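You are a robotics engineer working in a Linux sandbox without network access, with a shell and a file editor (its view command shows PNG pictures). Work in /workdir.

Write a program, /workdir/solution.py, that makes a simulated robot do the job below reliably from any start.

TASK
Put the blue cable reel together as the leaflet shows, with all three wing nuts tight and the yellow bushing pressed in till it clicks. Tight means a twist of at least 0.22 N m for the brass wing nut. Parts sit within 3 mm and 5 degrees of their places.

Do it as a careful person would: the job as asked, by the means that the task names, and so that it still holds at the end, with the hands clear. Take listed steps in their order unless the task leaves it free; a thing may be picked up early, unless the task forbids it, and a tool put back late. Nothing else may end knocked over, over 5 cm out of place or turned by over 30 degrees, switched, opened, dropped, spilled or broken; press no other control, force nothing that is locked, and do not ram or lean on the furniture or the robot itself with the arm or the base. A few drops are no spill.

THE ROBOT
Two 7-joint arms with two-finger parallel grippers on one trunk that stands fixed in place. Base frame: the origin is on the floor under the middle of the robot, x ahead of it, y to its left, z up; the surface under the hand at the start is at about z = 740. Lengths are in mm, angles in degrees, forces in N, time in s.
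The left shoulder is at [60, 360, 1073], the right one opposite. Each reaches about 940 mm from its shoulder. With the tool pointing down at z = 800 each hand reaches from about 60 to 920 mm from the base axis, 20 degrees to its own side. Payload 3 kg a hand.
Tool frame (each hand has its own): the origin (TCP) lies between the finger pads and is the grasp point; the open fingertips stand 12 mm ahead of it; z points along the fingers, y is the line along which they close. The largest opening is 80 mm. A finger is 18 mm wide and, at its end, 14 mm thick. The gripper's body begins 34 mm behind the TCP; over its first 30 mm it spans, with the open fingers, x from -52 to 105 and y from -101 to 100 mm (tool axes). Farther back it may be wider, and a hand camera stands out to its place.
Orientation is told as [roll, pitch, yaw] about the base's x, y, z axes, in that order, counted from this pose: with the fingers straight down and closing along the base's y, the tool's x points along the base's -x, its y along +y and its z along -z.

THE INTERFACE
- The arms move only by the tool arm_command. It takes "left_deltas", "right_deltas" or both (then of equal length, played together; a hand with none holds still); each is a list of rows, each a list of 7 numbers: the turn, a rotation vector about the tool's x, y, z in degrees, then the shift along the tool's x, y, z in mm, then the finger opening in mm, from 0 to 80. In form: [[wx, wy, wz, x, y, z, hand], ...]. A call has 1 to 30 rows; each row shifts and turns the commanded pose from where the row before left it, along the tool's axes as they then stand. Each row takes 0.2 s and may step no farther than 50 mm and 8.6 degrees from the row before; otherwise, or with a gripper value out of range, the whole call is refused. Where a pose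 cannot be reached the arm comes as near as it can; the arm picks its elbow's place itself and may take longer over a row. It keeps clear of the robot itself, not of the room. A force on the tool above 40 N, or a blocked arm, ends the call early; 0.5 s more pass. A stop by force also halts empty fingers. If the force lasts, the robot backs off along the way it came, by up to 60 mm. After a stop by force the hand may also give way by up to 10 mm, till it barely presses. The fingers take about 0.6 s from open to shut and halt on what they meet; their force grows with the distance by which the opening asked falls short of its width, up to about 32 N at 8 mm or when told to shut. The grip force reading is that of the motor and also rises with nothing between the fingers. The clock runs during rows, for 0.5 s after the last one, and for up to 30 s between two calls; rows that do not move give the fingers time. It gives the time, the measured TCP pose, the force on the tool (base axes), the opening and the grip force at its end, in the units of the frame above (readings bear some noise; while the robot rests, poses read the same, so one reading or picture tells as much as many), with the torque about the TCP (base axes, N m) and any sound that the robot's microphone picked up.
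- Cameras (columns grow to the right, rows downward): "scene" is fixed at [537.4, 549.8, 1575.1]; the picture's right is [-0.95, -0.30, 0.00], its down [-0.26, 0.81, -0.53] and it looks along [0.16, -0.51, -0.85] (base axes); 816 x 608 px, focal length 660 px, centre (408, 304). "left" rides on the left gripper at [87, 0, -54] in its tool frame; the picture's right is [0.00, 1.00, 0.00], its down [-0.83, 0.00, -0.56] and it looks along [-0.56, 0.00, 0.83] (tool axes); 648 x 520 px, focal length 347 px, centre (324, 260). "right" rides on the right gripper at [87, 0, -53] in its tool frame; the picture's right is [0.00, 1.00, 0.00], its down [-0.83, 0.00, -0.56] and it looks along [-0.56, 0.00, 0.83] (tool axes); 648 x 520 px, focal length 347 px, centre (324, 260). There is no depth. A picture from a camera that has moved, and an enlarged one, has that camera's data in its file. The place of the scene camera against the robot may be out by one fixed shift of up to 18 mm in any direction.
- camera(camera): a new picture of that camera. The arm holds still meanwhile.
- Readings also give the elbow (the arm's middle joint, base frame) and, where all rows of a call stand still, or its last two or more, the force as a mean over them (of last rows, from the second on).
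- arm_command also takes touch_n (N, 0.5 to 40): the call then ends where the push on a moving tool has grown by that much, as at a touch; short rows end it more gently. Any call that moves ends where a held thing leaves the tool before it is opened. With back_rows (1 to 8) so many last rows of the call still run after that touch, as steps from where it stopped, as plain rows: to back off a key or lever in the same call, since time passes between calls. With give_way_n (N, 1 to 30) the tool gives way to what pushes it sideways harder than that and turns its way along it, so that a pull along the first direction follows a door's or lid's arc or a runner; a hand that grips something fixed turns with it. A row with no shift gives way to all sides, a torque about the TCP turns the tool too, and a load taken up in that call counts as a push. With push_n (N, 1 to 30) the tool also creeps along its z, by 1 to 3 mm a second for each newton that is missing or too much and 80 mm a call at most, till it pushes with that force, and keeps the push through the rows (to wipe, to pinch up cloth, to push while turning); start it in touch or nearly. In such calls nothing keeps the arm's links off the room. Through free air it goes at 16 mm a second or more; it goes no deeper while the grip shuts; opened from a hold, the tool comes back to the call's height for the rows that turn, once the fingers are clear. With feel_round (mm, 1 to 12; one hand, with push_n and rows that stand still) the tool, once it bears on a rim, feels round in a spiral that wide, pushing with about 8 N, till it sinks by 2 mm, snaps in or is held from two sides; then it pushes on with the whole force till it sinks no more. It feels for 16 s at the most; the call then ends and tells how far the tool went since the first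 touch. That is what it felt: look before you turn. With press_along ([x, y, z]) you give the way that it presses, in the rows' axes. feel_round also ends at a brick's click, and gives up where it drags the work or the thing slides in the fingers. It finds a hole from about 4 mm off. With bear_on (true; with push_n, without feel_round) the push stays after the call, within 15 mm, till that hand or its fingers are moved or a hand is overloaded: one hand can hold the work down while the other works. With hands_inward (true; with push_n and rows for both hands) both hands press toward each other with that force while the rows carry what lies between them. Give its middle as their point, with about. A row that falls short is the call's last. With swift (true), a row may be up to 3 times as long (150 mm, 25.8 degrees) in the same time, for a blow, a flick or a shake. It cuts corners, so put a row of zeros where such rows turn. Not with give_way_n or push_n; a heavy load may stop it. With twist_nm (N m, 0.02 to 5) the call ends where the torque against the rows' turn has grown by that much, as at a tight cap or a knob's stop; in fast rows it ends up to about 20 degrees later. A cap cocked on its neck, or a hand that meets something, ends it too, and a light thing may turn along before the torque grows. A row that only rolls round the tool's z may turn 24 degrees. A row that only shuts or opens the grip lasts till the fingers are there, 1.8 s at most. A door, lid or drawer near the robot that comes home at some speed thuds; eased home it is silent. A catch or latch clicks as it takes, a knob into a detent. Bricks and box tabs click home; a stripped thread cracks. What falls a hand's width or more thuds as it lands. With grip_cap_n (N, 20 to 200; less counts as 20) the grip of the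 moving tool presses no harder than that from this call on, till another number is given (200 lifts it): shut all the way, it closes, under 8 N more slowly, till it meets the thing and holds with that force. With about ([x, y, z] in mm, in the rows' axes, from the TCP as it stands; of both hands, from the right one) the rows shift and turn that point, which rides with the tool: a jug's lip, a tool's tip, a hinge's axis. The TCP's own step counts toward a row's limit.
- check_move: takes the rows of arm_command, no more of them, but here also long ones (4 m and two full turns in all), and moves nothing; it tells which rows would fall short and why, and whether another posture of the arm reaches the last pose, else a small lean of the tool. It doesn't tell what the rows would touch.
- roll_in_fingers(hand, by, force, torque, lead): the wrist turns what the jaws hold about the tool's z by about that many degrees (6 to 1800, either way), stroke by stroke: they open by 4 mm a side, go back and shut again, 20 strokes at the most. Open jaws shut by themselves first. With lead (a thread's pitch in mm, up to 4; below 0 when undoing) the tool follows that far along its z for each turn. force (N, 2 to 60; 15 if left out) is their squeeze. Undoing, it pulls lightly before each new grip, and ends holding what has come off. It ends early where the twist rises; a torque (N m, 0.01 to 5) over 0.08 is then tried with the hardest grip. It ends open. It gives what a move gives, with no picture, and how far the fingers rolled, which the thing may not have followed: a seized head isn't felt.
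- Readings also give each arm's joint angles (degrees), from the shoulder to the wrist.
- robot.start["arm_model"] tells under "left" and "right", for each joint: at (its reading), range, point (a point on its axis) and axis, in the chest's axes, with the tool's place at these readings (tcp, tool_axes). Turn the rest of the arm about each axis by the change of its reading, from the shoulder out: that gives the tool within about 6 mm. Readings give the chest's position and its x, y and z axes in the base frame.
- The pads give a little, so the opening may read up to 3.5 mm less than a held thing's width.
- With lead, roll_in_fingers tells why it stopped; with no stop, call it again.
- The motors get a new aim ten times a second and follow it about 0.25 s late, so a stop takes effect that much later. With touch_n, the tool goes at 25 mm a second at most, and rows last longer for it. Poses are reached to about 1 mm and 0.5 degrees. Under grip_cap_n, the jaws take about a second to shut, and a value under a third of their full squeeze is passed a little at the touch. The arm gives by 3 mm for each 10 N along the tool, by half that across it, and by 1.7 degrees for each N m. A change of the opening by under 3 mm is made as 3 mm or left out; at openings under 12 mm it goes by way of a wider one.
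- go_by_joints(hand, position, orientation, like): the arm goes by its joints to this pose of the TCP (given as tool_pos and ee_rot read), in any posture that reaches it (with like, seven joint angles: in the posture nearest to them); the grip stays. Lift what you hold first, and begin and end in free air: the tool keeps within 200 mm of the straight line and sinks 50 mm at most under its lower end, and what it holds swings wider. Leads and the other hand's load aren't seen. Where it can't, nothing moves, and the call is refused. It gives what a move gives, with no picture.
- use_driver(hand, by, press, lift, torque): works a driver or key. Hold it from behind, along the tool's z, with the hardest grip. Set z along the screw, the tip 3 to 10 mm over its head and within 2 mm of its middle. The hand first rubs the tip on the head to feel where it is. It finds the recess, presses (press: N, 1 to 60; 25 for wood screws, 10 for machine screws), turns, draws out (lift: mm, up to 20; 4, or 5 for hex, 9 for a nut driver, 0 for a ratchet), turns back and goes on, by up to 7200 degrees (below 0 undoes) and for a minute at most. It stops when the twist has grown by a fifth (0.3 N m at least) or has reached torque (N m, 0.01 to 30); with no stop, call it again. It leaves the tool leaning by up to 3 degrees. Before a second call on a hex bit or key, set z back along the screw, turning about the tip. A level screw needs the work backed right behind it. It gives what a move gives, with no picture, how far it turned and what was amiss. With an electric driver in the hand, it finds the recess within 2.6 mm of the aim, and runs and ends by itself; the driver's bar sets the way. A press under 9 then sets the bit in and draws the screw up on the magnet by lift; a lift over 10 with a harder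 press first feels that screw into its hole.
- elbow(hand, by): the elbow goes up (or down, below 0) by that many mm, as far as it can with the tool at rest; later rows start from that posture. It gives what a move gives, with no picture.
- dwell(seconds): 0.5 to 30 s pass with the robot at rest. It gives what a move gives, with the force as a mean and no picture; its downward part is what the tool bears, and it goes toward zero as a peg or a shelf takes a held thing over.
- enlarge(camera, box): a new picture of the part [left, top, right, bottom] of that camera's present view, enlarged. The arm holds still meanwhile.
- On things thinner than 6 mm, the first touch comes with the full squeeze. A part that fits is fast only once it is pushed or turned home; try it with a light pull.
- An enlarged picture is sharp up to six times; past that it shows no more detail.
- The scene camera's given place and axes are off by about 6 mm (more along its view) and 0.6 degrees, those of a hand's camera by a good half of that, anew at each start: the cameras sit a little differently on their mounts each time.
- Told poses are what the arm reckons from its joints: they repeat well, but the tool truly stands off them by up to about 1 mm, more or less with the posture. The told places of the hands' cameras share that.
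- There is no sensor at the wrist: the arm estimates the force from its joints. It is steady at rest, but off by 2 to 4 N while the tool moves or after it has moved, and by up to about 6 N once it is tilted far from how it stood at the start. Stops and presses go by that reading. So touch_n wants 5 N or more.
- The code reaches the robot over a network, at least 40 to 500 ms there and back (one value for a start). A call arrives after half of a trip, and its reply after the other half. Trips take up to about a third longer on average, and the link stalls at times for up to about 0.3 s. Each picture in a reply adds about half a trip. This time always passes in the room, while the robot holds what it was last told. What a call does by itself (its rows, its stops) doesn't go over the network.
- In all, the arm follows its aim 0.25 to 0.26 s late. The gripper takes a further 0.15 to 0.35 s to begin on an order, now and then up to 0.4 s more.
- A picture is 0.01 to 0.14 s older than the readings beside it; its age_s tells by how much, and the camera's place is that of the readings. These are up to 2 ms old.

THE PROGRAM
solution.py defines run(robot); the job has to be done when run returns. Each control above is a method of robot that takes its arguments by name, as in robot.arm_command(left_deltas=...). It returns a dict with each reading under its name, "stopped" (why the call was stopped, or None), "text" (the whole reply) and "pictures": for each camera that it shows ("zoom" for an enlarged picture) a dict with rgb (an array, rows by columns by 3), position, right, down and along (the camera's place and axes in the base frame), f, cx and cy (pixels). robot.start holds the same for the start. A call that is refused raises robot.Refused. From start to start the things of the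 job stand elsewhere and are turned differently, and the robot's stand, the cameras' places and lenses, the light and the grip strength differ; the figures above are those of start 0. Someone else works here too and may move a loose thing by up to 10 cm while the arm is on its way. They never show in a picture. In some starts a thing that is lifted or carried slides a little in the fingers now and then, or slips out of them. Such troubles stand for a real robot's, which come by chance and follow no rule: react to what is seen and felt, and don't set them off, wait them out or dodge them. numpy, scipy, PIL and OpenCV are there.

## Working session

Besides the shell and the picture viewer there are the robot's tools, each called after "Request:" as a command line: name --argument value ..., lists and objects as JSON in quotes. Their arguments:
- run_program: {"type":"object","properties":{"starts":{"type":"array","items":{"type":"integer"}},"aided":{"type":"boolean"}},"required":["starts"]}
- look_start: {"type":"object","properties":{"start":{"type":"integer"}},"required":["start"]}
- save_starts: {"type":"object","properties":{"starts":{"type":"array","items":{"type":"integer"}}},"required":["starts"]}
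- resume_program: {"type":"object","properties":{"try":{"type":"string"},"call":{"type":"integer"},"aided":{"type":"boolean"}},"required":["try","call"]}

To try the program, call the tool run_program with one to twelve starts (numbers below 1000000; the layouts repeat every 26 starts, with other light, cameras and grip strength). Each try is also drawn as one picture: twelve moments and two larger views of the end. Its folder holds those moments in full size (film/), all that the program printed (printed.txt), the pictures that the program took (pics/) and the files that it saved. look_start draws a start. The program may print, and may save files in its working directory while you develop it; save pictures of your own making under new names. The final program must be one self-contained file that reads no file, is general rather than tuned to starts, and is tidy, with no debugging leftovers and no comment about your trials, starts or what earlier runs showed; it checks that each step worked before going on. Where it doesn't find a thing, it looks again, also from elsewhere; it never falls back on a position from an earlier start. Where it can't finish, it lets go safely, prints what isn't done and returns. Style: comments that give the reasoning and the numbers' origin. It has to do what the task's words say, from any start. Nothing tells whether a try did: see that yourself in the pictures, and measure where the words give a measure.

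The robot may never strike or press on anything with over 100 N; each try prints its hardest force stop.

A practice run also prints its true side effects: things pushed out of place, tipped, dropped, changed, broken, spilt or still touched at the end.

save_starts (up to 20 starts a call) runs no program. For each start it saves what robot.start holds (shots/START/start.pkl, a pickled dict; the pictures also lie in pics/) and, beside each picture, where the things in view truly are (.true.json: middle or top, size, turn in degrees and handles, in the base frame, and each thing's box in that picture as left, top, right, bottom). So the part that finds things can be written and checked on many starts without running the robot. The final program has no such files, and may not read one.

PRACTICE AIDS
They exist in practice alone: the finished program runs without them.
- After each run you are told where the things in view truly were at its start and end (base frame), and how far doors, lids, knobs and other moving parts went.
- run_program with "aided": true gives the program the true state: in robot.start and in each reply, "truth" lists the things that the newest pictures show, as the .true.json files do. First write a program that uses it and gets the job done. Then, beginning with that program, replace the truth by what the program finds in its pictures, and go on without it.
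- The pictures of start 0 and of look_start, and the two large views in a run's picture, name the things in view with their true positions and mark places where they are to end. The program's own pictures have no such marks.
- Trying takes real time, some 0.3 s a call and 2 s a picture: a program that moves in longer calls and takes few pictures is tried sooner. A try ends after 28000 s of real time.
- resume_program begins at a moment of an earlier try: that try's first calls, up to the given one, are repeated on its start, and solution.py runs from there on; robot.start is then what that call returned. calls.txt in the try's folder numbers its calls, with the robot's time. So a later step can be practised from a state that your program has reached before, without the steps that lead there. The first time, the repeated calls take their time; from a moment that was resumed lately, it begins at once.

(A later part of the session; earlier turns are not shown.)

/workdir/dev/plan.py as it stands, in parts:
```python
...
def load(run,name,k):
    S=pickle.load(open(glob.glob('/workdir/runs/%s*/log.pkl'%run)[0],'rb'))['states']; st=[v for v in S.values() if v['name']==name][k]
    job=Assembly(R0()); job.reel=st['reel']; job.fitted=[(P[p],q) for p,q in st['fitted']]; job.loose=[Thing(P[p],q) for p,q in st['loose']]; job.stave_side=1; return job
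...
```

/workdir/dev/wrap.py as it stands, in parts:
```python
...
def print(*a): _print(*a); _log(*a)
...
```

View /workdir/runs/055_start81/film.png

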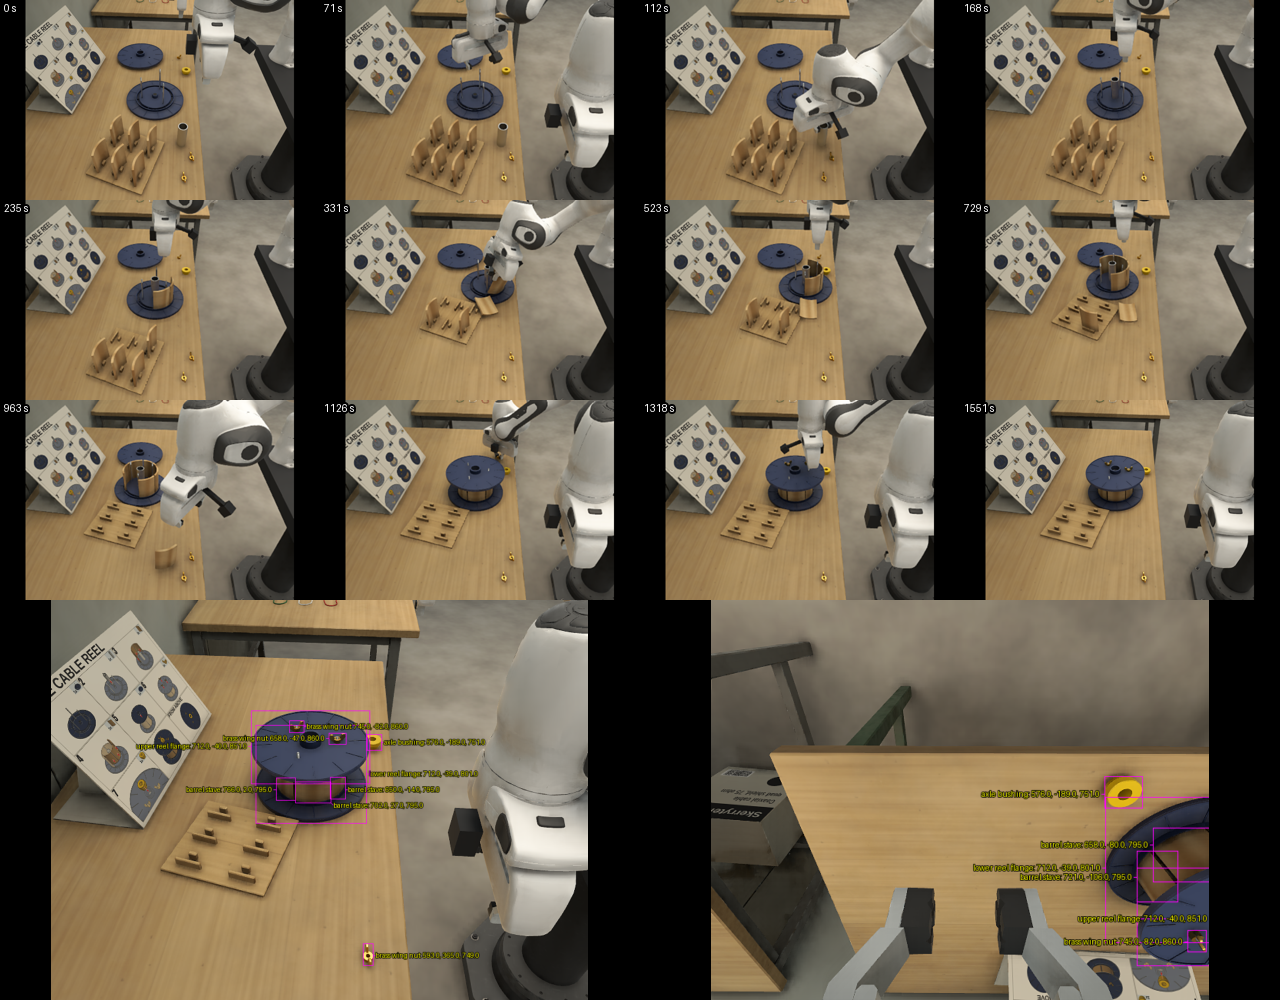

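```bash
cd /workdir && cat dev/seg.sh; W=170 FORCE=1 dev/seg.sh 055_start81 145 236 | grep -v "   all" | head -120
```

```text
#!/bin/bash
# seg.sh RUN FROM TO [grep -v pattern]: calls FROM..TO of a log, shortened
awk -v a=$2 -v b=$3 '/^[0-9]+ /{n=$1} n>=a&&n<=b' /workdir/runs/$1*/log.txt | grep -vE "${4:-hold_reel}" | sed 's/stopped in row [0-9]* ([a-z ]*)://; s/; the commanded.*//; s/ q7.* r[0-9]\+//; s/<fit_nut//; s/(.lange., \[[^]]*\], [-0-9.]*, [0-9]*),//; s/.g nut., //g; s/  */ /g' | if [ -n "$FORCE" ]; then cat; else sed 's/ f \[[^]]*\]//'; fi | cut -c1-${W:-170}
148 l grip<take [792.8 353.1 929.1] y-106.7 l0.2 f [ 0.1 1.1 -0.1] m0.03 w 30.3 g 0.0 
149 l grip<take [794.1 353.4 874.4] y-106.6 l0.2 f [-1.7 1.1 -0.2] m0.20 w 30.3 g 0.0 
 fit locate<grip stave [150] 0.31 [794.2 352.9 748. ] y-16.2 t0.0 ERR [-2.6 2. 0.5] y0.8 truetilt 0 
 fit locate<grip stave [150] 0.93 [795.9 351.2 748. ] y-16.3 t0.0 ERR [-0.9 0.3 0.5] y0.7 truetilt 0 
151 l grip<take [795.8 350.9 862.8] y-106.0 l0.3 f [0.3 1.7 0.7] m0.06 w 30.3 g 0.1 
152 l grip<take [796.2 351. 840.3] y-106.0 l0.3 f [0. 0.4 1.6] m0.22 w 30.3 g 0.0 
153 l grip<take [796.3 350.9 840. ] y-106.4 l0.0 f [ 1.6 -0.4 2.1] m0.22 w 7.2 g 47.2 
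154 l grip<take [796.2 350.9 845.4] y-106.4 l0.1 f [0.5 0.8 0.7] m0.08 w 7.2 g 48.2 
155 l carry<bring [757.8 82.8 864.5] y-33.1 l0.3 f [-0.9 3.8 3. ] m0.13 w 6.9 g 48.5 
156 l bring<insert [758.4 81.7 858.6] y-32.9 l0.2 f [0.4 3.9 3.1] m0.14 w 6.9 g 47.7 
 fit locate_held<see_held stave [157] 0.34 [758.1 82.1 766.4] y57.7 t0.0 ERR [ 7.1 -6.9 8.9] y91.7 truetilt 16 inhand [ 0.1 0. 92.2] [ 0.1 -0.1 -0.6]
 fit locate_held<see_held stave [157] 0.38 [757. 83.6 767.1] y58.1 t0.5 ERR [ 6.3 -5.7 9.6] y92.1 truetilt 16 inhand [ 1.9 0.7 91.5] [-0.1 0.5 -0.5]
 fit locate_held<see_held stave [157] 0.50 [753.1 86.3 759.6] y56.4 t5.9 ERR [ 6. -5.6 1.9] y90.4 truetilt 16 inhand [ 6.6 0.8 99. ] [-0.2 -0.2 0.7]
 fit locate_held<see_held stave [157] 0.45 [749.4 88.6 761. ] y57.1 t6.9 ERR [ 3.1 -3.6 3.2] y91.1 truetilt 16 inhand [10.9 0.7 97.6] [-0.1 0.8 0. ]
 fit locate_held<see_held stave [157] 0.55 [752.9 85.3 759. ] y54.9 t6.2 ERR [ 5.9 -6.8 1.2] y88.9 truetilt 16 inhand [ 6.3 -0.2 99.6] [-0.1 0.1 2.2]
 fit locate_held<see_held stave [157] 0.42 [747.8 89.5 762. ] y57.3 t6.9 ERR [ 1.5 -2.7 4.2] y91.3 truetilt 16 inhand [12.8 0.6 96.6] [-0. 0.8 -0.2]
 fit locate_held<see_held stave [157] 0.29 [756.7 81.6 755.9] y55.5 t5.5 ERR [ 9.7 -9.7 -1.8] y89.5 truetilt 16 inhand [ 1. -1.2 102.7] [ 0.5 -0.6 1.6]
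 fit locate_held<see_held stave [157] 0.51 [741.3 93. 766.8] y59.1 t14.2 ERR [ 0. -2.4 7.9] y93.1 truetilt 16 inhand [20.2 0. 91.8] [-0.1 0.1 0.9]
 fit locate_held<see_held stave [157] 0.43 [740.6 93.6 767.3] y60.6 t13.8 ERR [-0.8 -1.6 8.4] y94.6 truetilt 16 inhand [21.1 0.2 91.4] [-0.4 -0.3 -0.6]
 fit locate_held<see_held stave [157] 0.46 [745.8 89.8 763.7] y61.0 t13.1 ERR [ 4. -4.8 5. ] y95.0 truetilt 16 inhand [14.7 -0.2 94.9] [-0.1 -1. -0.9]
 fit locate_held<see_held stave [157] 0.35 [736.2 95.9 769.9] y61.1 t14.9 ERR [-4.4 0.5 10.8] y95.1 truetilt 16 inhand [26.1 -0.3 88.8] [-0.2 0.8 -1. ]
 fit locate_held<see_held stave [157] 0.41 [746.3 89.5 763.3] y59.4 t13.0 ERR [ 4.3 -5.2 4.6] y93.4 truetilt 16 inhand [14.1 -0.2 95.3] [ 0.1 -1.1 0.7]
 fit locate_held<see_held stave [157] 0.50 [751.3 87. 760.6] y53.8 t12.2 ERR [ 8.6 -7.7 2. ] y87.8 truetilt 16 inhand [ 8.5 0.5 98.1] [0.1 0.1 0.4]
 fit locate_held<see_held stave [157] 0.41 [747.8 89.5 763. ] y53.7 t12.9 ERR [ 5.5 -5.6 4.3] y87.7 truetilt 16 inhand [12.8 0.6 95.7] [0. 0.8 0.4]
 fit locate_held<see_held stave [157] 0.47 [751.4 87.1 760.4] y54.1 t12.3 ERR [ 8.8 -7.7 1.8] y88.1 truetilt 16 inhand [ 8.5 0.6 98.2] [-0. 0.2 0. ]
 fit locate_held<see_held stave [157] 0.48 [746.4 90.8 764.1] y53.6 t13.0 ERR [ 3.9 -4.5 5.4] y87.6 truetilt 16 inhand [14.7 0.9 94.6] [-0.3 0.9 0.5]
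 fit locate_held<see_held stave [157] 0.30 [755.7 84.4 757.6] y54.1 t11.4 ERR [ 12.3 -10.2 -0.9] y88.1 truetilt 16 inhand [ 3.4 0.6 101. ] [-0.2 -0.7 0. ]
 fit locate_held<see_held stave [157] 0.34 [733. 96.7 780.7] y64.1 t16.1 ERR [-6.7 0.9 21.3] y98.1 truetilt 16 inhand [29.2 -1.3 78. ] [-0.4 0.1 -0.1]
 fit locate_held<see_held stave [157] 0.37 [732. 97.4 781.4] y64.5 t16.2 ERR [-7.6 1.8 22. ] y98.5 truetilt 16 inhand [30.4 -1.3 77.3] [-0.2 0.1 -0.5]
 fit locate_held<see_held stave [157] 0.38 [736. 95.3 779. ] y63.9 t15.6 ERR [-4. -0.3 19.7] y97.9 truetilt 16 inhand [25.9 -0.9 79.7] [-0.2 -0.5 0.2]
 fit locate_held<see_held stave [157] 0.26 [729.2 99.4 783.5] y64.5 t16.5 ERR [-10.2 3.5 24. ] y98.5 truetilt 16 inhand [33.9 -1.2 75.2] [-0.4 0.4 -0.5]
 fit locate_held<see_held stave [157] 0.38 [738.7 93.9 777.4] y63.7 t15.3 ERR [-1.7 -1.7 18.2] y97.7 truetilt 16 inhand [22.9 -0.6 81.3] [-0.6 -0.8 0.3]
 fit locate_held<see_held stave [157] 0.45 [740.7 94.7 768.1] y50.3 t14.1 ERR [-0.9 -1. 9.1] y84.3 truetilt 16 inhand [21.6 1.2 90.6] [ 0.3 0. -0.2]
 fit locate_held<see_held stave [157] 0.48 [739.2 95.3 769.1] y50.0 t14.3 ERR [-2.3 -0.4 10.2] y84.0 truetilt 16 inhand [23.2 0.8 89.5] [0.4 0.2 0.1]
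 fit locate_held<see_held stave [157] 0.50 [743.6 93.2 766.1] y50.9 t13.8 ERR [ 1.7 -2.4 7.2] y84.9 truetilt 16 inhand [18.4 1.4 92.6] [ 0.1 -0.3 -0.7]
 fit locate_held<see_held stave [157] 0.37 [736.6 97.6 771.1] y49.9 t14.9 ERR [-4.7 1.2 12. ] y83.9 truetilt 16 inhand [26.7 1.4 87.5] [-0.1 0.8 0.2]
 fit locate_held<see_held stave [157] 0.42 [746.1 92.3 764.7] y50.4 t13.6 ERR [ 4. -3.6 5.9] y84.4 truetilt 16 inhand [15.7 2. 94. ] [-0.3 -0.5 -0.2]
 fit locate_held<see_held stave [157] 0.37 [752.2 86.6 765.5] y56.6 t3.9 ERR [ 3.7 -4.5 7.9] y90.6 truetilt 16 inhand [ 7.5 0.6 93.1] [-0.4 -0.2 0.5]
 fit locate_held<see_held stave [157] 0.42 [748.8 88.8 767.1] y57.5 t4.7 ERR [ 1. -2.5 9.5] y91.5 truetilt 16 inhand [11.6 0.6 91.5] [-0.2 0.6 -0.4]
 fit locate_held<see_held stave [157] 0.36 [752.3 86.5 764.6] y56.3 t4.3 ERR [ 4. -4.9 7. ] y90.3 truetilt 16 inhand [ 7.4 0.6 94. ] [-0.5 0.2 0.8]
 fit locate_held<see_held stave [157] 0.30 [747. 89.8 768.6] y56.8 t4.5 ERR [-1.2 -1.5 11. ] y90.8 truetilt 16 inhand [13.7 0.5 90. ] [-0.3 0.4 0.3]
 fit locate_held<see_held stave [157] 0.20 [755.3 83.9 762.8] y56.5 t4.0 ERR [ 7.1 -7. 5.2] y90.5 truetilt 16 inhand [ 3.5 -0. 95.8] [ 0. -0.1 0.6]
 fit locate_held<see_held stave [157] 0.44 [754.4 85.5 759.3] y60.2 t1.1 ERR [ 2.5 -3.4 1.8] y94.2 truetilt 16 inhand [ 5.1 0.8 99.3] [-0.3 1. -0.1]
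 fit locate_held<see_held stave [157] 0.35 [754. 84.8 759.4] y60.6 t1.4 ERR [ 2. -3.6 1.8] y94.6 truetilt 16 inhand [ 5. 0.1 99.3] [ 0.1 0.5 -0.5]
 fit locate_held<see_held stave [157] 0.29 [756.7 84.3 758.1] y60.6 t1.9 ERR [ 4.1 -4.4 0.6] y94.6 truetilt 16 inhand [ 2.5 1.1 100.5] [-0.5 0.1 -0.5]
 fit locate_held<see_held stave [157] 0.33 [750.5 88.3 761.8] y59.7 t1.0 ERR [-1.3 -0.7 4.3] y93.7 truetilt 16 inhand [ 9.9 1.1 96.8] [-0.4 1.1 0.3]
 fit locate_held<see_held stave [157] 0.17 [760.5 81.1 755.6] y61.4 t2.2 ERR [ 7.8 -7.2 -1.9] y95.4 truetilt 16 inhand [ -2.5 0.5 103. ] [-0.2 -0.3 -1.3]
 fit locate_held<see_held stave [157] 0.34 [752. 86.5 764.7] y53.9 t4.1 ERR [ 3.8 -4.4 7.1] y87.9 truetilt 16 inhand [ 7.6 0.4 93.9] [0.2 0. 0.2]
 fit locate_held<see_held stave [157] 0.34 [752. 86.6 765.5] y54.3 t3.4 ERR [ 3.2 -4.2 7.9] y88.3 truetilt 16 inhand [ 7.7 0.4 93.1] [-0.1 -0.7 -0.2]
 fit locate_held<see_held stave [157] 0.34 [752. 86.3 764.6] y53.9 t4.1 ERR [ 3.9 -4.5 7. ] y87.9 truetilt 16 inhand [ 7.5 0.3 94. ] [ 0.2 -0. 0.2]
 fit locate_held<see_held stave [157] 0.37 [746.5 89.7 769.3] y53.4 t4.7 ERR [-1.2 -1.4 11.6] y87.4 truetilt 16 inhand [14. 0.1 89.4] [0.3 0.6 0.7]
 fit locate_held<see_held stave [157] 0.24 [758.2 82.4 761.4] y54.9 t3.1 ERR [ 9.1 -8.3 3.8] y88.9 truetilt 16 inhand [ 0.2 0.3 97.2] [-0.3 -1. -0.8]
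 fit locate_held<see_held stave [157] 0.33 [762.2 79.8 764.4] y64.5 t1.9 ERR [ 9.7 -8.4 6.9] y98.5 truetilt 16 inhand [-4.5 0.3 94.2] [ 0.1 -0. -0.4]
 fit locate_held<see_held stave [157] 0.32 [765.3 77.4 762. ] y63.1 t2.2 ERR [ 12.7 -10.7 4.4] y97.1 truetilt 16 inhand [-8.5 -0. 96.6] [ 0.1 -0.3 1. ]
 fit locate_held<see_held stave [157] 0.27 [756.9 83.1 768.1] y62.5 t2.0 ERR [ 4.4 -5.1 10.6] y96.5 truetilt 16 inhand [ 1.7 0.3 90.5] [-0.1 -0.1 1.6]
 fit locate_held<see_held stave [157] 0.29 [767.8 77.1 761. ] y63.3 t2.5 ERR [ 14.8 -11.4 3.5] y97.3 truetilt 16 inhand [-10.7 1.1 97.5] [-0.6 -0.4 0.8]
 fit locate_held<see_held stave [157] 0.28 [753. 84.9 760.9] y49.2 t0.1 ERR [ 1.9 -4. 3.4] y83.2 truetilt 16 inhand [ 6. -0.5 97.7] [ 0.2 -0.2 0.9]
 fit locate_held<see_held stave [157] 0.36 [753.7 86. 760. ] y50.8 t0.4 ERR [ 2.4 -3.1 2.5] y84.8 truetilt 16 inhand [ 6. 0.9 98.6] [-0.2 -0.4 -0.7]
 fit locate_held<see_held stave [157] 0.25 [753.4 86.2 760.4] y50.4 t1.5 ERR [ 3.1 -3.8 2.9] y84.4 truetilt 16 inhand [ 6.3 0.8 98.2] [-0.4 1.3 -0.3]
 fit locate_held<see_held stave [157] 0.28 [747.8 88.4 763.7] y49.2 t0.7 ERR [-2.7 -0.9 6.2] y83.2 truetilt 16 inhand [12.2 -0.3 94.9] [0.1 0.6 0.9]
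 fit locate_held<see_held stave [157] 0.22 [756.8 83.3 757.9] y50.7 t0.3 ERR [ 5.8 -6. 0.4] y84.7 truetilt 16 inhand [ 1.8 0.3 100.7] [-0.2 0.1 -0.6]
 fit see_reel<bring lower flange [157] 0.03 [708.4 5.3 740.1] y-152.8 t0.0 ERR [23.4 82.3 0.1] y9.2 truetilt 0 
158 l look_at_reel<bring [757.6 81.5 973.5] y-33.0 l0.1 f [-1.1 1.2 -0.1] m0.21 w 6.9 g 48.1 
159 l look_at_reel<bring [668.9 5.6 975.5] y-0.1 l0.3 f [ 0.1 0.3 -0.2] m0.04 w 6.9 g 48.0 
 fit locate<see_reel lower flange [160] 0.10 [708.3 4.3 740. ] y-153.3 t0.0 ERR [23.3 81.3 0. ] y8.7 truetilt 0 
 fit locate<see_reel lower flange [160] 0.11 [708.4 15.3 740. ] y-148.3 t0.0 ERR [23.4 92.3 0. ] y13.7 truetilt 0 
 fit locate<look_at_reel lower flange [160] 0.46 [684.8 -77.5 739.8] y-149.4 t0.0 ERR [-0.2 -0.5 -0.2] y12.6 truetilt 0 
161 l look_at_reel<bring [644.9 -77.6 999.8] y-0.1 l0.2 f [-0.9 1.6 0. ] m0.10 w 6.9 g 47.7 
 fit locate<see_reel lower flange [162] 0.78 [684.4 -77. 739.7] y-162.0 t0.0 ERR [-0.6 0. -0.3] y-0.0 truetilt 0 
163 l carry<bring [742.9 -7. 999.3] y-40.9 l5.8 f [-0.7 -0.3 0.9] m0.09 w 6.9 g 48.5 
164 l bring<insert [742.3 -7.5 864.5] y-41.4 l5.7 f [0.1 0.5 0.6] m0.20 w 6.9 g 48.0 
 fit locate_held<see_held stave [165] 0.54 [743.8 -9.9 765.4] y48.4 t0.6 ERR [ 7.3 -1.8 2.9] y90.4 truetilt 7 inhand [ 7.1 -0.3 98.9] [ 0.4 0.3 -0.5]
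 fit locate_held<see_held stave [165] 0.70 [743.7 -11.1 765.1] y50.8 t1.4 ERR [ 7.5 -2.3 2.6] y92.8 truetilt 7 inhand [ 6.5 -1.3 99.2] [ 0.7 -0.1 -2.5]
 fit locate_held<see_held stave [165] 0.49 [729.6 3.7 772.4] y47.5 t10.2 ERR [-1. 6.2 9.2] y89.5 truetilt 7 inhand [25.9 0.5 90. ] [0.2 0.2 0.3]
 fit locate_held<see_held stave [165] 0.38 [727.8 5.2 774.9] y46.2 t9.7 ERR [-3.2 8. 11.8] y88.2 truetilt 7 inhand [28.1 0.4 87.2] [ 0.5 -0.4 1.5]
 fit locate_held<see_held stave [165] 0.60 [732.2 -0.5 770.2] y47.8 t9.7 ERR [1.6 2.7 7.1] y89.8 truetilt 7 inhand [21.5 -1. 92.6] [ 0.8 -0.4 0. ]
 fit locate_held<see_held stave [165] 0.45 [727.4 6.2 775.2] y48.1 t9.7 ERR [-3.6 8.8 12. ] y90.1 truetilt 7 inhand [29. 0.9 86.9] [-0.2 -0.3 -0.3]
 fit locate_held<see_held stave [165] 0.66 [732.2 -0.5 769.7] y48.1 t10.4 ERR [2. 2.3 6.5] y90.1 truetilt 7 inhand [21.6 -0.9 93.1] [ 0.7 0.4 -0.3]
 fit locate_held<see_held stave [165] 0.63 [733. -1. 763.2] y49.8 t13.9 ERR [ 5. -0.1 -0.7] y91.8 truetilt 7 inhand [21.3 -0.7 99.7] [ 0.4 -0.1 1. ]
 fit locate_held<see_held stave [165] 0.58 [730.3 1.3 764.3] y49.5 t14.9 ERR [2.8 1.7 0.2] y91.5 truetilt 7 inhand [24.7 -0.9 98.3] [0.6 0.9 1.3]
 fit locate_held<see_held stave [165] 0.55 [736.2 -3.8 760.5] y50.8 t13.6 ERR [ 8. -2.7 -3.4] y92.8 truetilt 7 inhand [ 17.3 -0.7 102.8] [ 0.2 -0.4 0. ]
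 fit locate_held<see_held stave [165] 0.56 [728.3 3. 765.8] y49.1 t15.1 ERR [0.9 3.3 1.7] y91.1 truetilt 7 inhand [27.1 -0.9 96.4] [0.6 1. 1.7]
 fit locate_held<see_held stave [165] 0.51 [736.3 -3.8 760.3] y50.8 t13.9 ERR [ 8.3 -2.8 -3.6] y92.8 truetilt 7 inhand [ 17.3 -0.7 103. ] [ 0.1 -0.2 -0. ]
 fit locate_held<see_held stave [165] 0.38 [727.5 8.1 768.6] y44.2 t15.5 ERR [-0.6 7.1 4.4] y86.2 truetilt 7 inhand [30.9 2.4 93.3] [-0. -0.5 0.6]
 fit locate_held<see_held stave [165] 0.26 [725. 9.6 769.4] y44.6 t16.3 ERR [-2.5 8.3 4.9] y86.6 truetilt 7 inhand [33.6 1.9 92.2] [-0.1 0.3 0.2]
 fit locate_held<see_held stave [165] 0.38 [729.7 5.7 766.6] y44.1 t15.3 ERR [1.5 4.7 2.5] y86.1 truetilt 7 inhand [27.8 2. 95.6] [-0.1 -0.7 0.7]
 fit locate_held<see_held stave [165] 0.28 [722.7 11.8 770.8] y44.6 t16.7 ERR [-4.5 10.3 6.3] y86.6 truetilt 7 inhand [36.6 2. 90.5] [0.1 0.6 0.2]
 fit locate_held<see_held stave [165] 0.39 [729.9 5.8 764.9] y44.7 t16.5 ERR [2.5 4.3 0.5] y86.7 truetilt 7 inhand [27.9 2.3 97.3] [-0.2 0.5 0.1]
 fit locate_held<see_held stave [165] 0.63 [728.4 2.3 774.1] y53.8 t5.7 ERR [-4.6 7.9 11.4] y95.8 truetilt 7 inhand [25.8 -1.4 88.3] [ 0.1 -0.5 1. ]
 fit locate_held<see_held stave [165] 0.62 [727. 3.6 773.8] y53.4 t6.3 ERR [-5.6 8.8 11. ] y95.4 truetilt 7 inhand [27.7 -1.3 88.4] [0.2 0.2 1.4]
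 fit locate_held<see_held stave [165] 0.57 [731.2 -0.2 771.3] y55.3 t5.4 ERR [-1.8 5.6 8.6] y97.3 truetilt 7 inhand [22.3 -1.4 91.5] [-0. -0.7 -0.5]
 fit locate_held<see_held stave [165] 0.42 [725. 5.3 775. ] y53.0 t6.4 ERR [-7.5 10.6 12.2] y95.0 truetilt 7 inhand [30.3 -1.4 86.9] [0.5 0.2 1.8]
 fit locate_held<see_held stave [165] 0.35 [734.2 -2.8 770.1] y55.5 t5.0 ERR [0.9 3.6 7.4] y97.5 truetilt 7 inhand [18.6 -1.3 93. ] [ 0.4 -1.3 -0.7]
 fit locate_held<see_held stave [165] 0.43 [726.9 8.5 768.7] y40.9 t15.7 ERR [-1.1 7.4 4.5] y82.9 truetilt 7 inhand [31.6 2.3 93.1] [ 0.6 -0.3 -0.1]
 fit locate_held<see_held stave [165] 0.40 [726.8 10.3 770. ] y40.9 t15.5 ERR [-1.7 8.9 5.8] y82.9 truetilt 7 inhand [32.6 3.6 91.7] [-0.1 -0.6 -0. ]
 fit locate_held<see_held stave [165] 0.43 [729.3 7.9 766.3] y41.4 t16.4 ERR [1.6 6.1 1.9] y83.4 truetilt 7 inhand [29.6 3.5 95.7] [-0.1 0.4 -0.6]
 fit locate_held<see_held stave [165] 0.25 [724. 12.1 771.3] y40.8 t15.7 ERR [-4.4 10.7 7. ] y82.8 truetilt 7 inhand [35.8 3.1 90.1] [ 0.1 -0.3 0.1]
 fit locate_held<see_held stave [165] 0.33 [732.1 5.6 765.3] y41.0 t15.4 ERR [3.6 4.3 1. ] y83.0 truetilt 7 inhand [26.1 3.6 97.1] [-0.1 -0.6 -0.1]
 fit locate_held<see_held stave [165] 0.56 [740.5 -7.5 761.5] y48.5 t4.0 ERR [ 6.4 -1.2 -1.1] y90.5 truetilt 7 inhand [ 11.5 -0.7 102.4] [ 0.7 -0.1 -0.7]
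 fit locate_held<see_held stave [165] 0.64 [737.2 -5. 762.5] y49.4 t5.4 ERR [ 4.1 0.7 -0.2] y91.4 truetilt 7 inhand [ 15.5 -1. 101. ] [ 0.8 1.3 -1.7]
 fit locate_held<see_held stave [165] 0.51 [743.7 -10.1 760.1] y48.8 t2.9 ERR [ 8.8 -3.3 -2.5] y90.8 truetilt 7 inhand [ 7.6 -0.5 104.2] [ 0.4 -1.2 -1. ]
 fit locate_held<see_held stave [165] 0.55 [734.1 -2.5 764.3] y47.5 t5.2 ERR [0.8 3.3 1.6] y89.5 truetilt 7 inhand [19.4 -1.1 98.8] [1. 1.1 0.2]
 fit locate_held<see_held stave [165] 0.46 [744.7 -10.7 756.7] y46.9 t5.9 ERR [11.4 -5.8 -6.1] y88.9 truetilt 7 inhand [ 6.9 -0.3 107.7] [0.4 1.9 0.9]
 fit locate_held<see_held stave [165] 0.57 [735.3 -3.1 761.2] y49.5 t3.7 ERR [ 1. 3.4 -1.4] y91.5 truetilt 7 inhand [ 18.4 -0.8 102. ] [ 0.6 -0.5 1.3]
 fit locate_held<see_held stave [165] 0.55 [735.2 -3.1 761.9] y49.0 t2.7 ERR [ 0.2 3.9 -0.6] y91.0 truetilt 7 inhand [ 18.3 -0.8 101.2] [ 0.5 -1.4 1.8]
 fit locate_held<see_held stave [165] 0.60 [735.2 -3. 761.1] y49.5 t4.6 ERR [ 1.4 3. -1.5] y91.5 truetilt 7 inhand [ 18.5 -0.8 102. ] [0.6 0.5 1.3]
 fit locate_held<see_held stave [165] 0.38 [731.1 2.4 763.7] y49.8 t4.2 ERR [-3.2 8.3 1.1] y91.8 truetilt 7 inhand [24.9 0.5 98.8] [0. 0.1 1.1]
 fit locate_held<see_held stave [165] 0.46 [738.5 -5.9 758.3] y50.4 t4.4 ERR [ 4.7 0.2 -4.3] y92.4 truetilt 7 inhand [ 14.4 -0.7 105.2] [0.5 0.3 0.4]
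 fit locate_held<see_held stave [165] 0.38 [751.9 -17.3 759.8] y44.0 t2.0 ERR [13.8 -8. -2.8] y86.0 truetilt 7 inhand [ -3.2 -0.4 105.6] [ 0.6 -0. 0.9]
 fit locate_held<see_held stave [165] 0.35 [751. -16.8 762. ] y42.9 t2.7 ERR [12.6 -7.1 -0.6] y84.9 truetilt 7 inhand [ -2.4 -0.6 103.3] [ 0.7 -0.7 2. ]
 fit locate_held<see_held stave [165] 0.33 [754.2 -19.2 758.5] y43.7 t2.7 ERR [15.7 -9.6 -4.1] y85.7 truetilt 7 inhand [ -6.1 -0.4 107.2] [ 0.6 -0.7 1.2]
 fit locate_held<see_held stave [165] 0.23 [747.7 -14.2 763.2] y41.8 t2.4 ERR [ 9.4 -4.6 0.6] y83.8 truetilt 7 inhand [ 1.7 -0.9 101.7] [ 0.8 -0.4 3.1]
 fit locate_held<see_held stave [165] 0.22 [755.7 -20.3 756.9] y43.9 t1.8 ERR [ 17.7 -11.2 -5.7] y85.9 truetilt 7 inhand [ -7.7 -0.2 109. ] [0.5 0.2 0.9]
 fit locate_held<see_held stave [165] 0.52 [753.3 -18.2 760.9] y53.5 t2.7 ERR [15. -8.4 -1.7] y95.5 truetilt 7 inhand [ -4.9 -0.2 104.7] [ 0.1 -0.6 1.3]
 fit locate_held<see_held stave [165] 0.50 [748.4 -14.1 763. ] y52.6 t1.0 ERR [11.5 -5.3 0.5] y94.6 truetilt 7 inhand [ 1.2 -0.3 101.9] [0.3 1.3 2.3]
 fit locate_held<see_held stave [165] 0.44 [753.2 -18.1 761.8] y54.0 t2.8 ERR [14.9 -8.2 -0.8] y96.0 truetilt 7 inhand [ -4.9 -0.2 103.7] [ 0.2 -0.7 0.8]
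 fit locate_held<see_held stave [165] 0.43 [748.5 -14. 763.9] y53.2 t2.1 ERR [10.8 -4.5 1.4] y95.2 truetilt 7 inhand [ 1.1 -0.3 101. ] [0.4 0.1 1.6]
 fit locate_held<see_held stave [165] 0.39 [755.2 -19.9 759.8] y54.6 t2.2 ERR [ 17.2 -10.4 -2.7] y96.6 truetilt 7 inhand [ -7.4 -0.2 105.9] [-0. -0.2 0.2]
 fit locate_held<see_held stave [165] 0.28 [746. -9.6 759.8] y40.8 t2.0 ERR [ 9.8 -3. -2.7] y82.8 truetilt 7 inhand [ 6.3 1.4 104.6] [ 0.3 -0. 0.1]
 fit locate_held<see_held stave [165] 0.20 [745.3 -7.6 761.2] y39.9 t2.5 ERR [ 8.9 -1.5 -1.4] y81.9 truetilt 7 inhand [ 8. 2.5 103. ] [-0.4 0.2 1. ]
```

```bash
cd /workdir && W=150 FORCE=1 dev/seg.sh 055_start81 145 236 "locate_held|   all|is_seated" | head -130; grep -n "def locate_held" -A32 src/c_vision.py
```

```text
148 l grip<take [792.8 353.1 929.1] y-106.7 l0.2 f [ 0.1 1.1 -0.1] m0.03 w 30.3 g 0.0 
149 l grip<take [794.1 353.4 874.4] y-106.6 l0.2 f [-1.7 1.1 -0.2] m0.20 w 30.3 g 0.0 
 fit locate<grip stave [150] 0.31 [794.2 352.9 748. ] y-16.2 t0.0 ERR [-2.6 2. 0.5] y0.8 truetilt 0 
 fit locate<grip stave [150] 0.93 [795.9 351.2 748. ] y-16.3 t0.0 ERR [-0.9 0.3 0.5] y0.7 truetilt 0 
151 l grip<take [795.8 350.9 862.8] y-106.0 l0.3 f [0.3 1.7 0.7] m0.06 w 30.3 g 0.1 
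152 l grip<take [796.2 351. 840.3] y-106.0 l0.3 f [0. 0.4 1.6] m0.22 w 30.3 g 0.0 
153 l grip<take [796.3 350.9 840. ] y-106.4 l0.0 f [ 1.6 -0.4 2.1] m0.22 w 7.2 g 47.2 
154 l grip<take [796.2 350.9 845.4] y-106.4 l0.1 f [0.5 0.8 0.7] m0.08 w 7.2 g 48.2 
155 l carry<bring [757.8 82.8 864.5] y-33.1 l0.3 f [-0.9 3.8 3. ] m0.13 w 6.9 g 48.5 
156 l bring<insert [758.4 81.7 858.6] y-32.9 l0.2 f [0.4 3.9 3.1] m0.14 w 6.9 g 47.7 
 fit see_reel<bring lower flange [157] 0.03 [708.4 5.3 740.1] y-152.8 t0.0 ERR [23.4 82.3 0.1] y9.2 truetilt 0 
158 l look_at_reel<bring [757.6 81.5 973.5] y-33.0 l0.1 f [-1.1 1.2 -0.1] m0.21 w 6.9 g 48.1 
159 l look_at_reel<bring [668.9 5.6 975.5] y-0.1 l0.3 f [ 0.1 0.3 -0.2] m0.04 w 6.9 g 48.0 
 fit locate<see_reel lower flange [160] 0.10 [708.3 4.3 740. ] y-153.3 t0.0 ERR [23.3 81.3 0. ] y8.7 truetilt 0 
 fit locate<see_reel lower flange [160] 0.11 [708.4 15.3 740. ] y-148.3 t0.0 ERR [23.4 92.3 0. ] y13.7 truetilt 0 
 fit locate<look_at_reel lower flange [160] 0.46 [684.8 -77.5 739.8] y-149.4 t0.0 ERR [-0.2 -0.5 -0.2] y12.6 truetilt 0 
161 l look_at_reel<bring [644.9 -77.6 999.8] y-0.1 l0.2 f [-0.9 1.6 0. ] m0.10 w 6.9 g 47.7 
 fit locate<see_reel lower flange [162] 0.78 [684.4 -77. 739.7] y-162.0 t0.0 ERR [-0.6 0. -0.3] y-0.0 truetilt 0 
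163 l carry<bring [742.9 -7. 999.3] y-40.9 l5.8 f [-0.7 -0.3 0.9] m0.09 w 6.9 g 48.5 
164 l bring<insert [742.3 -7.5 864.5] y-41.4 l5.7 f [0.1 0.5 0.6] m0.20 w 6.9 g 48.0 
 fit see_reel<bring lower flange [165] 0.82 [684.6 -77.9 740.5] y-162.0 t0.0 ERR [-0.4 -0.9 0.5] y0.0 truetilt 0 
166 l lower<insert [729.2 -22.9 864.7] y-44.3 l5.9 f [0.5 2.2 0.9] m0.12 w 6.9 g 47.6 
167 l lower<insert [729.4 -22.4 862.8] y-44.3 l6.2 f [-0.8 2. 6.4] m0.13 w 6.9 g 47.8 
168 l lower<insert [729.4 -22.6 862.8] y-44.3 l5.9 f [-1.1 1. 2.4] m0.05 w 6.9 g 48.2 touch
169 l insert<fit_stave [729.2 -22.5 863.6] y-44.3 l5.9 f [-0.5 0.8 1.4] m-0.02 w 6.9 g 48.4 
170 l bring<insert [742.3 -8.2 864.2] y-44.3 l5.9 f [-0.4 0.4 0.8] m0.03 w 6.9 g 48.2 
 fit see_reel<bring lower flange [171] 0.78 [684.6 -78. 740.4] y-162.0 t0.0 ERR [-0.4 -1. 0.4] y0.0 truetilt 0 
172 l lower<insert [722.6 -14.5 871.7] y-49.8 l21.2 f [0.3 0.6 0.6] m0.04 w 6.9 g 48.2 
173 l lower<insert [722.5 -14.5 867.4] y-49.8 l21.1 f [-0.3 -0.2 0.5] m0.21 w 6.9 g 48.0 
174 l lower<insert [722.7 -15.6 858.6] y-49.7 l21.2 f [ 0. -1. 1.1] m0.19 w 6.9 g 47.8 touch
175 l insert<fit_stave [722.7 -14.9 872.7] y-49.8 l21.1 f [-1.1 -0.2 0.8] m-0.01 w 6.9 g 48.2 
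176 l bring<insert [737.3 -0.7 872.7] y-49.8 l21.1 f [-2.1 0.7 1.1] m0.24 w 6.9 g 47.8 
 fit see_reel<bring lower flange [177] 0.75 [684.6 -78. 740.3] y-162.0 t0.0 ERR [-0.4 -1. 0.3] y0.0 truetilt 0 
178 l lower<insert [721.2 -13. 876.2] y-46.3 l18.8 f [-1. 1.7 0.5] m0.05 w 6.9 g 48.1 
179 l lower<insert [721.2 -12.6 873. ] y-46.3 l18.7 f [-1.8 1.4 1. ] m0.13 w 6.9 g 47.9 
180 l lower<insert [721.3 -13.6 859. ] y-46.3 l19.0 f [-0.6 0.1 0.1] m0.16 w 6.9 g 48.1 touch
182 l turn_reel<fit_stave [639.7 -8.3 859.1] y25.6 l19.2 f [-0.3 0.9 1.8] m-0.02 w 6.9 g 47.7 
183 l let_go<fit_stave [639.6 -8.4 859.1] y25.6 l19.3 f [-0.6 0.7 1.6] m0.04 w 18.9 g 0.0 
184 l let_go<fit_stave [639.4 -8.3 881.3] y25.6 l19.2 f [-1. 0.6 0.5] m-0.06 w 18.9 g 0.1 
185 l look_at_reel<check_reel [640. -8.6 930. ] y25.6 l19.2 f [-1.8 1.1 -0.3] m-0.02 w 18.9 g 0.1 
186 l look_at_reel<check_reel [649.8 -63. 974.6] y-0.3 l0.2 f [-0.3 1.1 -1.1] m0.15 w 18.9 g 0.0 
 fit locate<see_reel lower flange [187] 0.07 [691.1 -62.2 740. ] y-92.0 t0.0 ERR [31.1 17.8 0. ] y-59.0 truetilt 0 
 fit locate<see_reel lower flange [187] 0.16 [688.3 -52.9 740. ] y-99.7 t0.0 ERR [28.3 27.1 -0. ] y53.3 truetilt 0 
 fit locate<look_at_reel lower flange [187] 0.54 [659.6 -80.1 739.8] y-89.8 t0.0 ERR [-0.4 -0.1 -0.2] y-56.8 truetilt 0 
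 fit locate<look_at_reel lower flange [187] 0.76 [659.5 -80.2 739.9] y-33.8 t0.0 ERR [-0.5 -0.2 -0.1] y-0.8 truetilt 0 
188 l look_at_reel<check_reel [ 619.8 -80.6 1000. ] y-0.0 l0.1 f [0.7 1.5 0.8] m0.07 w 18.9 g 0.0 
 fit locate<see_reel lower flange [189] 0.84 [659.4 -80.2 739.9] y-33.1 t0.0 ERR [-0.6 -0.2 -0.1] y-0.1 truetilt 0 
190 l look_at_reel<check_reel [645.6 -42.7 974.3] y-70.1 l0.3 f [-0.4 0. -0.1] m-0.01 w 18.9 g 0.1 
 fit locate<see_reel lower flange [191] 0.84 [659.5 -80.4 739.9] y-33.0 t0.0 ERR [-0.5 -0.4 -0.1] y-0.0 truetilt 0 
192 l look_at_reel<check_reel [690.5 -54.5 974.7] y-139.8 l0.3 f [-0.9 1.2 0.9] m0.03 w 18.9 g 0.0 
 fit locate<see_reel lower flange [193] 0.80 [659.7 -80.4 740. ] y-32.9 t0.0 ERR [-0.3 -0.4 0. ] y0.1 truetilt 0 
194 l park<arm_on [ 479. 399.2 1000.1] y0.1 l0.2 f [0.5 1.2 0.2] m0.08 w 18.9 g 0.0 
195 r look_round<find_again [689.8 -48.4 969.3] y-40.2 l0.2 f [-0.3 -0.8 -0.9] m0.02 w 80.1 g 0.1 
197 r look_round<find_again [ 686.4 -116.2 970.7] y35.1 l0.1 f [-0.8 -0.3 -0.4] m0.01 w 80.1 g 0.0 
199 r look_round<find_again [ 749.7 -136.1 969.1] y109.9 l0.0 f [-1.2 -0.4 -0.4] m-0.04 w 80.1 g 0.1 
201 r look_round<find_again [750. -92.7 970.8] y-174.7 l0.1 f [ 0.5 -2.3 0. ] m0.07 w 80.1 g 0.0 
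 FOUND stave [628.4 -17.1 748.1] y116.6 t12.3 z2 0.98 xup -0.21 ERR [-0.5 -0. -0.6] y-0.4 truetilt 12
203 r look_round<find_again [ 649.9 -108.9 970.3] y-39.9 l0.2 f [ 1.1 -0.9 -0.2] m-0.14 w 80.1 g 0.2 
205 r look_round<find_again [ 647.4 -175.5 970.6] y34.8 l0.2 f [-0.6 -1.1 -0.3] m-0.16 w 80.1 g 0.0 
207 r look_round<find_again [ 711. -195.7 969.7] y110.1 l0.3 f [ 0.1 -0.6 -0.3] m-0.07 w 80.1 g 0.1 
209 r look_round<find_again [ 747.2 -139.1 969.7] y-175.1 l0.2 f [-1. -2.4 0.1] m-0.01 w 80.1 g 0.1 
211 r look_round<find_again [ 649.9 -108.8 970.3] y-40.2 l0.1 f [ 0.2 -0.9 -0.8] m-0.08 w 80.1 g 0.0 
213 r look_round<find_again [ 647.7 -175.8 969.4] y35.1 l0.0 f [ 0.1 0.1 -0.4] m0.07 w 80.1 g 0.1 
215 r look_round<find_again [ 710.9 -195.8 969.9] y110.2 l0.1 f [-1.7 -0.9 -0.5] m0.04 w 80.1 g 0.0 
217 r look_round<find_again [ 747. -138.8 970.3] y-175.2 l0.1 f [-0.3 0.1 -0.3] m-0.02 w 80.1 g 0.0 
219 r look_round<find_again [733.7 -52.5 970.5] y-40.2 l0.1 f [ 0.1 -2.6 -0.6] m-0.04 w 80.1 g 0.1 
221 r look_round<find_again [ 754.1 -105.7 970.5] y35.1 l0.0 f [ 0.7 -0.5 -0.7] m-0.05 w 80.1 g 0.1 
223 r look_round<find_again [ 766.7 -139.9 969.6] y110.0 l0.1 f [-0.2 -0.9 0.4] m-0.02 w 80.1 g 0.0 
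225 r look_round<find_again [ 754.9 -105.2 970.2] y-174.8 l0.2 f [-0.7 -2.4 0.8] m0.00 w 80.1 g 0.0 
227 r park<arm_on [ 479.8 -400.2 1001. ] y-0.1 l0.2 f [ 1.8 -0.8 -1. ] m-0.02 w 80.1 g 0.0 
228 l look_round<find_again [650.2 -9.6 969.4] y40.0 l0.1 f [-1. 0.7 0.6] m0.02 w 80.1 g 0.1 
230 l look_round<find_again [647.6 57.9 970.6] y-35.1 l0.2 f [ 1.5 1.8 -0.2] m0.01 w 80.1 g 0.0 
232 l look_round<find_again [711.3 78.2 970. ] y-109.9 l0.1 f [0. 1.8 0.1] m0.09 w 80.1 g 0.1 
234 l look_round<find_again [723.4 32.8 970.3] y174.8 l0.2 f [-0.7 0.3 -0.3] m0.08 w 80.1 g 0.1 
 FOUND stave [641.5 103.1 751.5] y23.2 t90.0 z2 0.00 xup -0.99 ERR [-0.9 0.4 -0.6] y-89.8 truetilt 90
== STATE 235 fit_stave
 HOLD left stave cost 0 w7 lean 12 -> 0 [627.1 -16.8 748. ] y117.1 t0.0
251:def locate_held(part, view, pose):
252-    """Finds a part in the fingers, where it may have slid by 10 mm or swung by 16 degrees: its pose and fit."""
253-    part, tool, spin = HeldStave if part is Stave else part, view.tool, 2 if part.symmetry else 0
254-    kept = fit(part, view, pose, (0.5, 0.3, 0.5, 0.3, 0.7, spin), frame=tool)
255-    sight = (tool - view.pose)[:3, 3] / norm((tool - view.pose)[:3, 3])
256-    starts = [kept[0]]
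257-    # A stave that slides along its curve also turns about the fingers, and its end may go behind the pads.
258-    slides = itertools.product(((0, 16), (8, 4)), (0, -3, 3, -7, 7)) if part is HeldStave else [((0, 16), 0)]
259-    for (depth, most), turn in slides:
260-        seeds = [tool @ nudge(z=depth, ry=swing, rz=turn) @ inv(tool) @ pose for swing in range(-most, most + 1, 2)]
261-        rough = search(part, view, seeds, grid(10 - depth // 2, 1, tool[:3, [0, 2]].T))
262-        # A shift along the line of sight shows least, so the fit is started from several places on it.
263-        starts += [nudge(*shift * sight) @ rough for shift in (0, -3, 3, -6, 6)]
264-    expected = max(len(view.visible_edges(part, pose)), 1)
265-
266-    def merit(result):
267-        """The share of edges met; those that a pose hides behind the pads count as missed."""
268-        return result[1] * min(len(view.visible_edges(part, result[0])) / expected, 1)
269-
270-    slid = max((fit(part, view, start, (3, 0.7, 3, 0.7, 3, spin), frame=tool) for start in starts), key=merit)
271-    # Of a nut so little shows that only a much better fit counts as a slide.
272-    return slid if merit(slid) > merit(kept) + (0.25 if part is Nut else 0.06) else kept
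273-
274-
275-# ---------------------------------------------------------------- finding a part that has fallen
276-
277-@functools.lru_cache(None)
278-def outlines(part):
279-    """The part's outline from all round, for eyes 12 degrees apart in elevation and heading."""
280-    rings = [UP * part.height / 2 + 300 * (np.cos(rise) * unit(around(30)) + np.sin(rise) * UP)
281-             for rise in np.radians(np.arange(-84, 85, 12))]
282-    return np.array([[outline(part, eye, 36)[:, :6] for eye in ring] for ring in rings], np.float32)
283-
```

```bash
cd /workdir && python3 - <<'P'
import pickle,numpy as np
S=pickle.load(open('runs/055_start81/log.pkl','rb'))
last={}
for v in S['views']:
    if v['n']>470: break
    out=[]
    for t in v['truth']:
        if t['name'] in('stave comb','lower reel flange'):
            k=(t['centre'][0],t['centre'][1],t['yaw'])
            if t['name'] not in last or np.abs(np.subtract(k,last[t['name']])).max()>3: out.append((t['name'],k)); last[t['name']]=k
    if out: print(v['n'],v['who'],out)
for v in S['views']:
    if v['n'] in (150,157,160,162,165,171,177): print(v['n'],np.round(v['tool'][:3,3]),[(t['name'][-5:],t['centre'],t['yaw'],t.get('tilt')) for t in v['truth'] if 'stave' in t['name']])
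P
ls runs/055_start81/ runs/055_start81/film; ls runs/055_start81/pics | sed -n 40,70p | tr '\n' ' '; sed -n 150,158p runs/055_start81/calls.txt | cut -c1-250
```

```text
3 look_round<survey [('lower reel flange', (710.0, 10.0, -108.0)), ('stave comb', (779.0, 302.0, -107.0))]
101 look_at_reel<check_reel [('lower reel flange', (711.0, 6.0, -35.0))]
123 look_at_reel<check_reel [('lower reel flange', (710.0, 6.0, 27.0))]
145 look_at_reel<check_reel [('lower reel flange', (709.0, 5.0, 87.0))]
157 see_held<bring [('lower reel flange', (685.0, -77.0, 78.0)), ('stave comb', (781.0, 122.0, -108.0))]
187 look_at_reel<check_reel [('lower reel flange', (660.0, -80.0, 87.0))]
256 look_at_reel<check_reel [('lower reel flange', (670.0, -76.0, 88.0))]
288 draw_reel_near<recover [('lower reel flange', (702.0, -69.0, 99.0)), ('stave comb', (786.0, 135.0, -109.0))]
301 draw_reel_near<recover [('lower reel flange', (717.0, -64.0, 104.0)), ('stave comb', (790.0, 143.0, -109.0))]
356 see_held<bring [('lower reel flange', (717.0, -110.0, 91.0)), ('stave comb', (813.0, 107.0, -22.0))]
374 look_at_reel<check_reel [('lower reel flange', (730.0, -103.0, 148.0))]
402 draw_reel_near<recover [('lower reel flange', (779.0, -61.0, 149.0)), ('stave comb', (833.0, 147.0, -14.0))]
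449 look_at_reel<check_reel [('lower reel flange', (775.0, -60.0, -152.0))]
150 [794. 353. 874.] [('stave', [732.0, 370.0, 795.0], -107.0, 0), ('stave', [793.0, 352.0, 795.0], -107.0, 0), ('stave', [853.0, 334.0, 795.0], -107.0, 0), ('stave', [678.0, 65.0, 795.0], 28.0, 0), ('stave', [671.0, -51.0, 795.0], 146.0, 0), ('stave', [642.0, 10.0, 795.0], 86.0, 0), (' comb', [779.0, 302.0, 752.0], -107.0, 0)]
157 [758.  82. 859.] [('stave', [736.0, 191.0, 795.0], -108.0, 0), ('stave', [751.0, 89.0, 805.0], -34.0, 16), ('stave', [855.0, 152.0, 795.0], -108.0, 0), ('stave', [663.0, -14.0, 795.0], 20.0, 0), ('stave', [640.0, -127.0, 795.0], 138.0, 0), ('stave', [619.0, -63.0, 795.0], 78.0, 0), (' comb', [781.0, 122.0, 752.0], -108.0, 0)]
160 [669.   6. 976.] [('stave', [735.0, 191.0, 795.0], -108.0, 0), ('stave', [659.0, 2.0, 921.0], -1.0, 13), ('stave', [855.0, 152.0, 795.0], -108.0, 0), ('stave', [663.0, -14.0, 795.0], 20.0, 0), ('stave', [640.0, -127.0, 795.0], 138.0, 0), ('stave', [619.0, -63.0, 795.0], 78.0, 0), (' comb', [781.0, 122.0, 752.0], -108.0, 0)]
162 [ 645.  -78. 1000.] [('stave', [735.0, 191.0, 795.0], -108.0, 0), ('stave', [636.0, -82.0, 946.0], -1.0, 12), ('stave', [855.0, 152.0, 795.0], -108.0, 0), ('stave', [663.0, -14.0, 795.0], 20.0, 0), ('stave', [640.0, -127.0, 795.0], 138.0, 0), ('stave', [619.0, -63.0, 795.0], 78.0, 0), (' comb', [781.0, 122.0, 752.0], -108.0, 0)]
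165 [742.  -8. 864.] [('stave', [735.0, 191.0, 795.0], -108.0, 0), ('stave', [737.0, -8.0, 810.0], -42.0, 7), ('stave', [855.0, 152.0, 795.0], -108.0, 0), ('stave', [663.0, -14.0, 795.0], 20.0, 0), ('stave', [640.0, -127.0, 795.0], 138.0, 0), ('stave', [619.0, -63.0, 795.0], 78.0, 0), (' comb', [781.0, 122.0, 752.0], -108.0, 0)]
171 [742.  -8. 864.] [('stave', [735.0, 191.0, 795.0], -108.0, 0), ('stave', [738.0, -8.0, 809.0], -45.0, 6), ('stave', [855.0, 152.0, 795.0], -108.0, 0), ('stave', [664.0, -16.0, 796.0], 18.0, 2), ('stave', [640.0, -127.0, 795.0], 138.0, 0), ('stave', [619.0, -63.0, 795.0], 78.0, 0), (' comb', [781.0, 122.0, 752.0], -108.0, 0)]
177 [737.  -1. 873.] [('stave', [735.0, 191.0, 795.0], -108.0, 0), ('stave', [742.0, -12.0, 819.0], -50.0, 9), ('stave', [855.0, 152.0, 795.0], -108.0, 0), ('stave', [663.0, -14.0, 795.0], 19.0, 0), ('stave', [640.0, -127.0, 795.0], 138.0, 0), ('stave', [619.0, -63.0, 795.0], 78.0, 0), (' comb', [781.0, 122.0, 752.0], -108.0, 0)]
runs/055_start81/:
calls.txt
film
film.png
log.pkl
log.txt
pics
printed.txt
solution.py

runs/055_start81/film:
00_0s.png
01_71s.png
02_112s.png
03_168s.png
04_235s.png
05_331s.png
06_523s.png
07_729s.png
08_963s.png
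09_1126s.png
10_1318s.png
11_1551s.png
048_left.png 054_left.json 054_left.png 063_left.json 063_left.png 072_left.json 072_left.png 078_left.json 078_left.png 087_left.json 087_left.png 090_left.json 090_left.png 092_left.json 092_left.png 094_left.json 094_left.png 097_left.json 097_left.png 102_left.json 102_left.png 110_left.json 110_left.png 122_left.json 122_left.png 127_left.json 127_left.png 135_left.json 135_left.png 147_left.json 147_left.png 150 272.8 s camera
151 273.7 s arm_command
152 275.5 s arm_command
153 277.0 s arm_command
154 278.0 s arm_command
155 283.0 s arm_command
156 284.3 s arm_command
157 284.3 s camera
158 286.7 s arm_command
```

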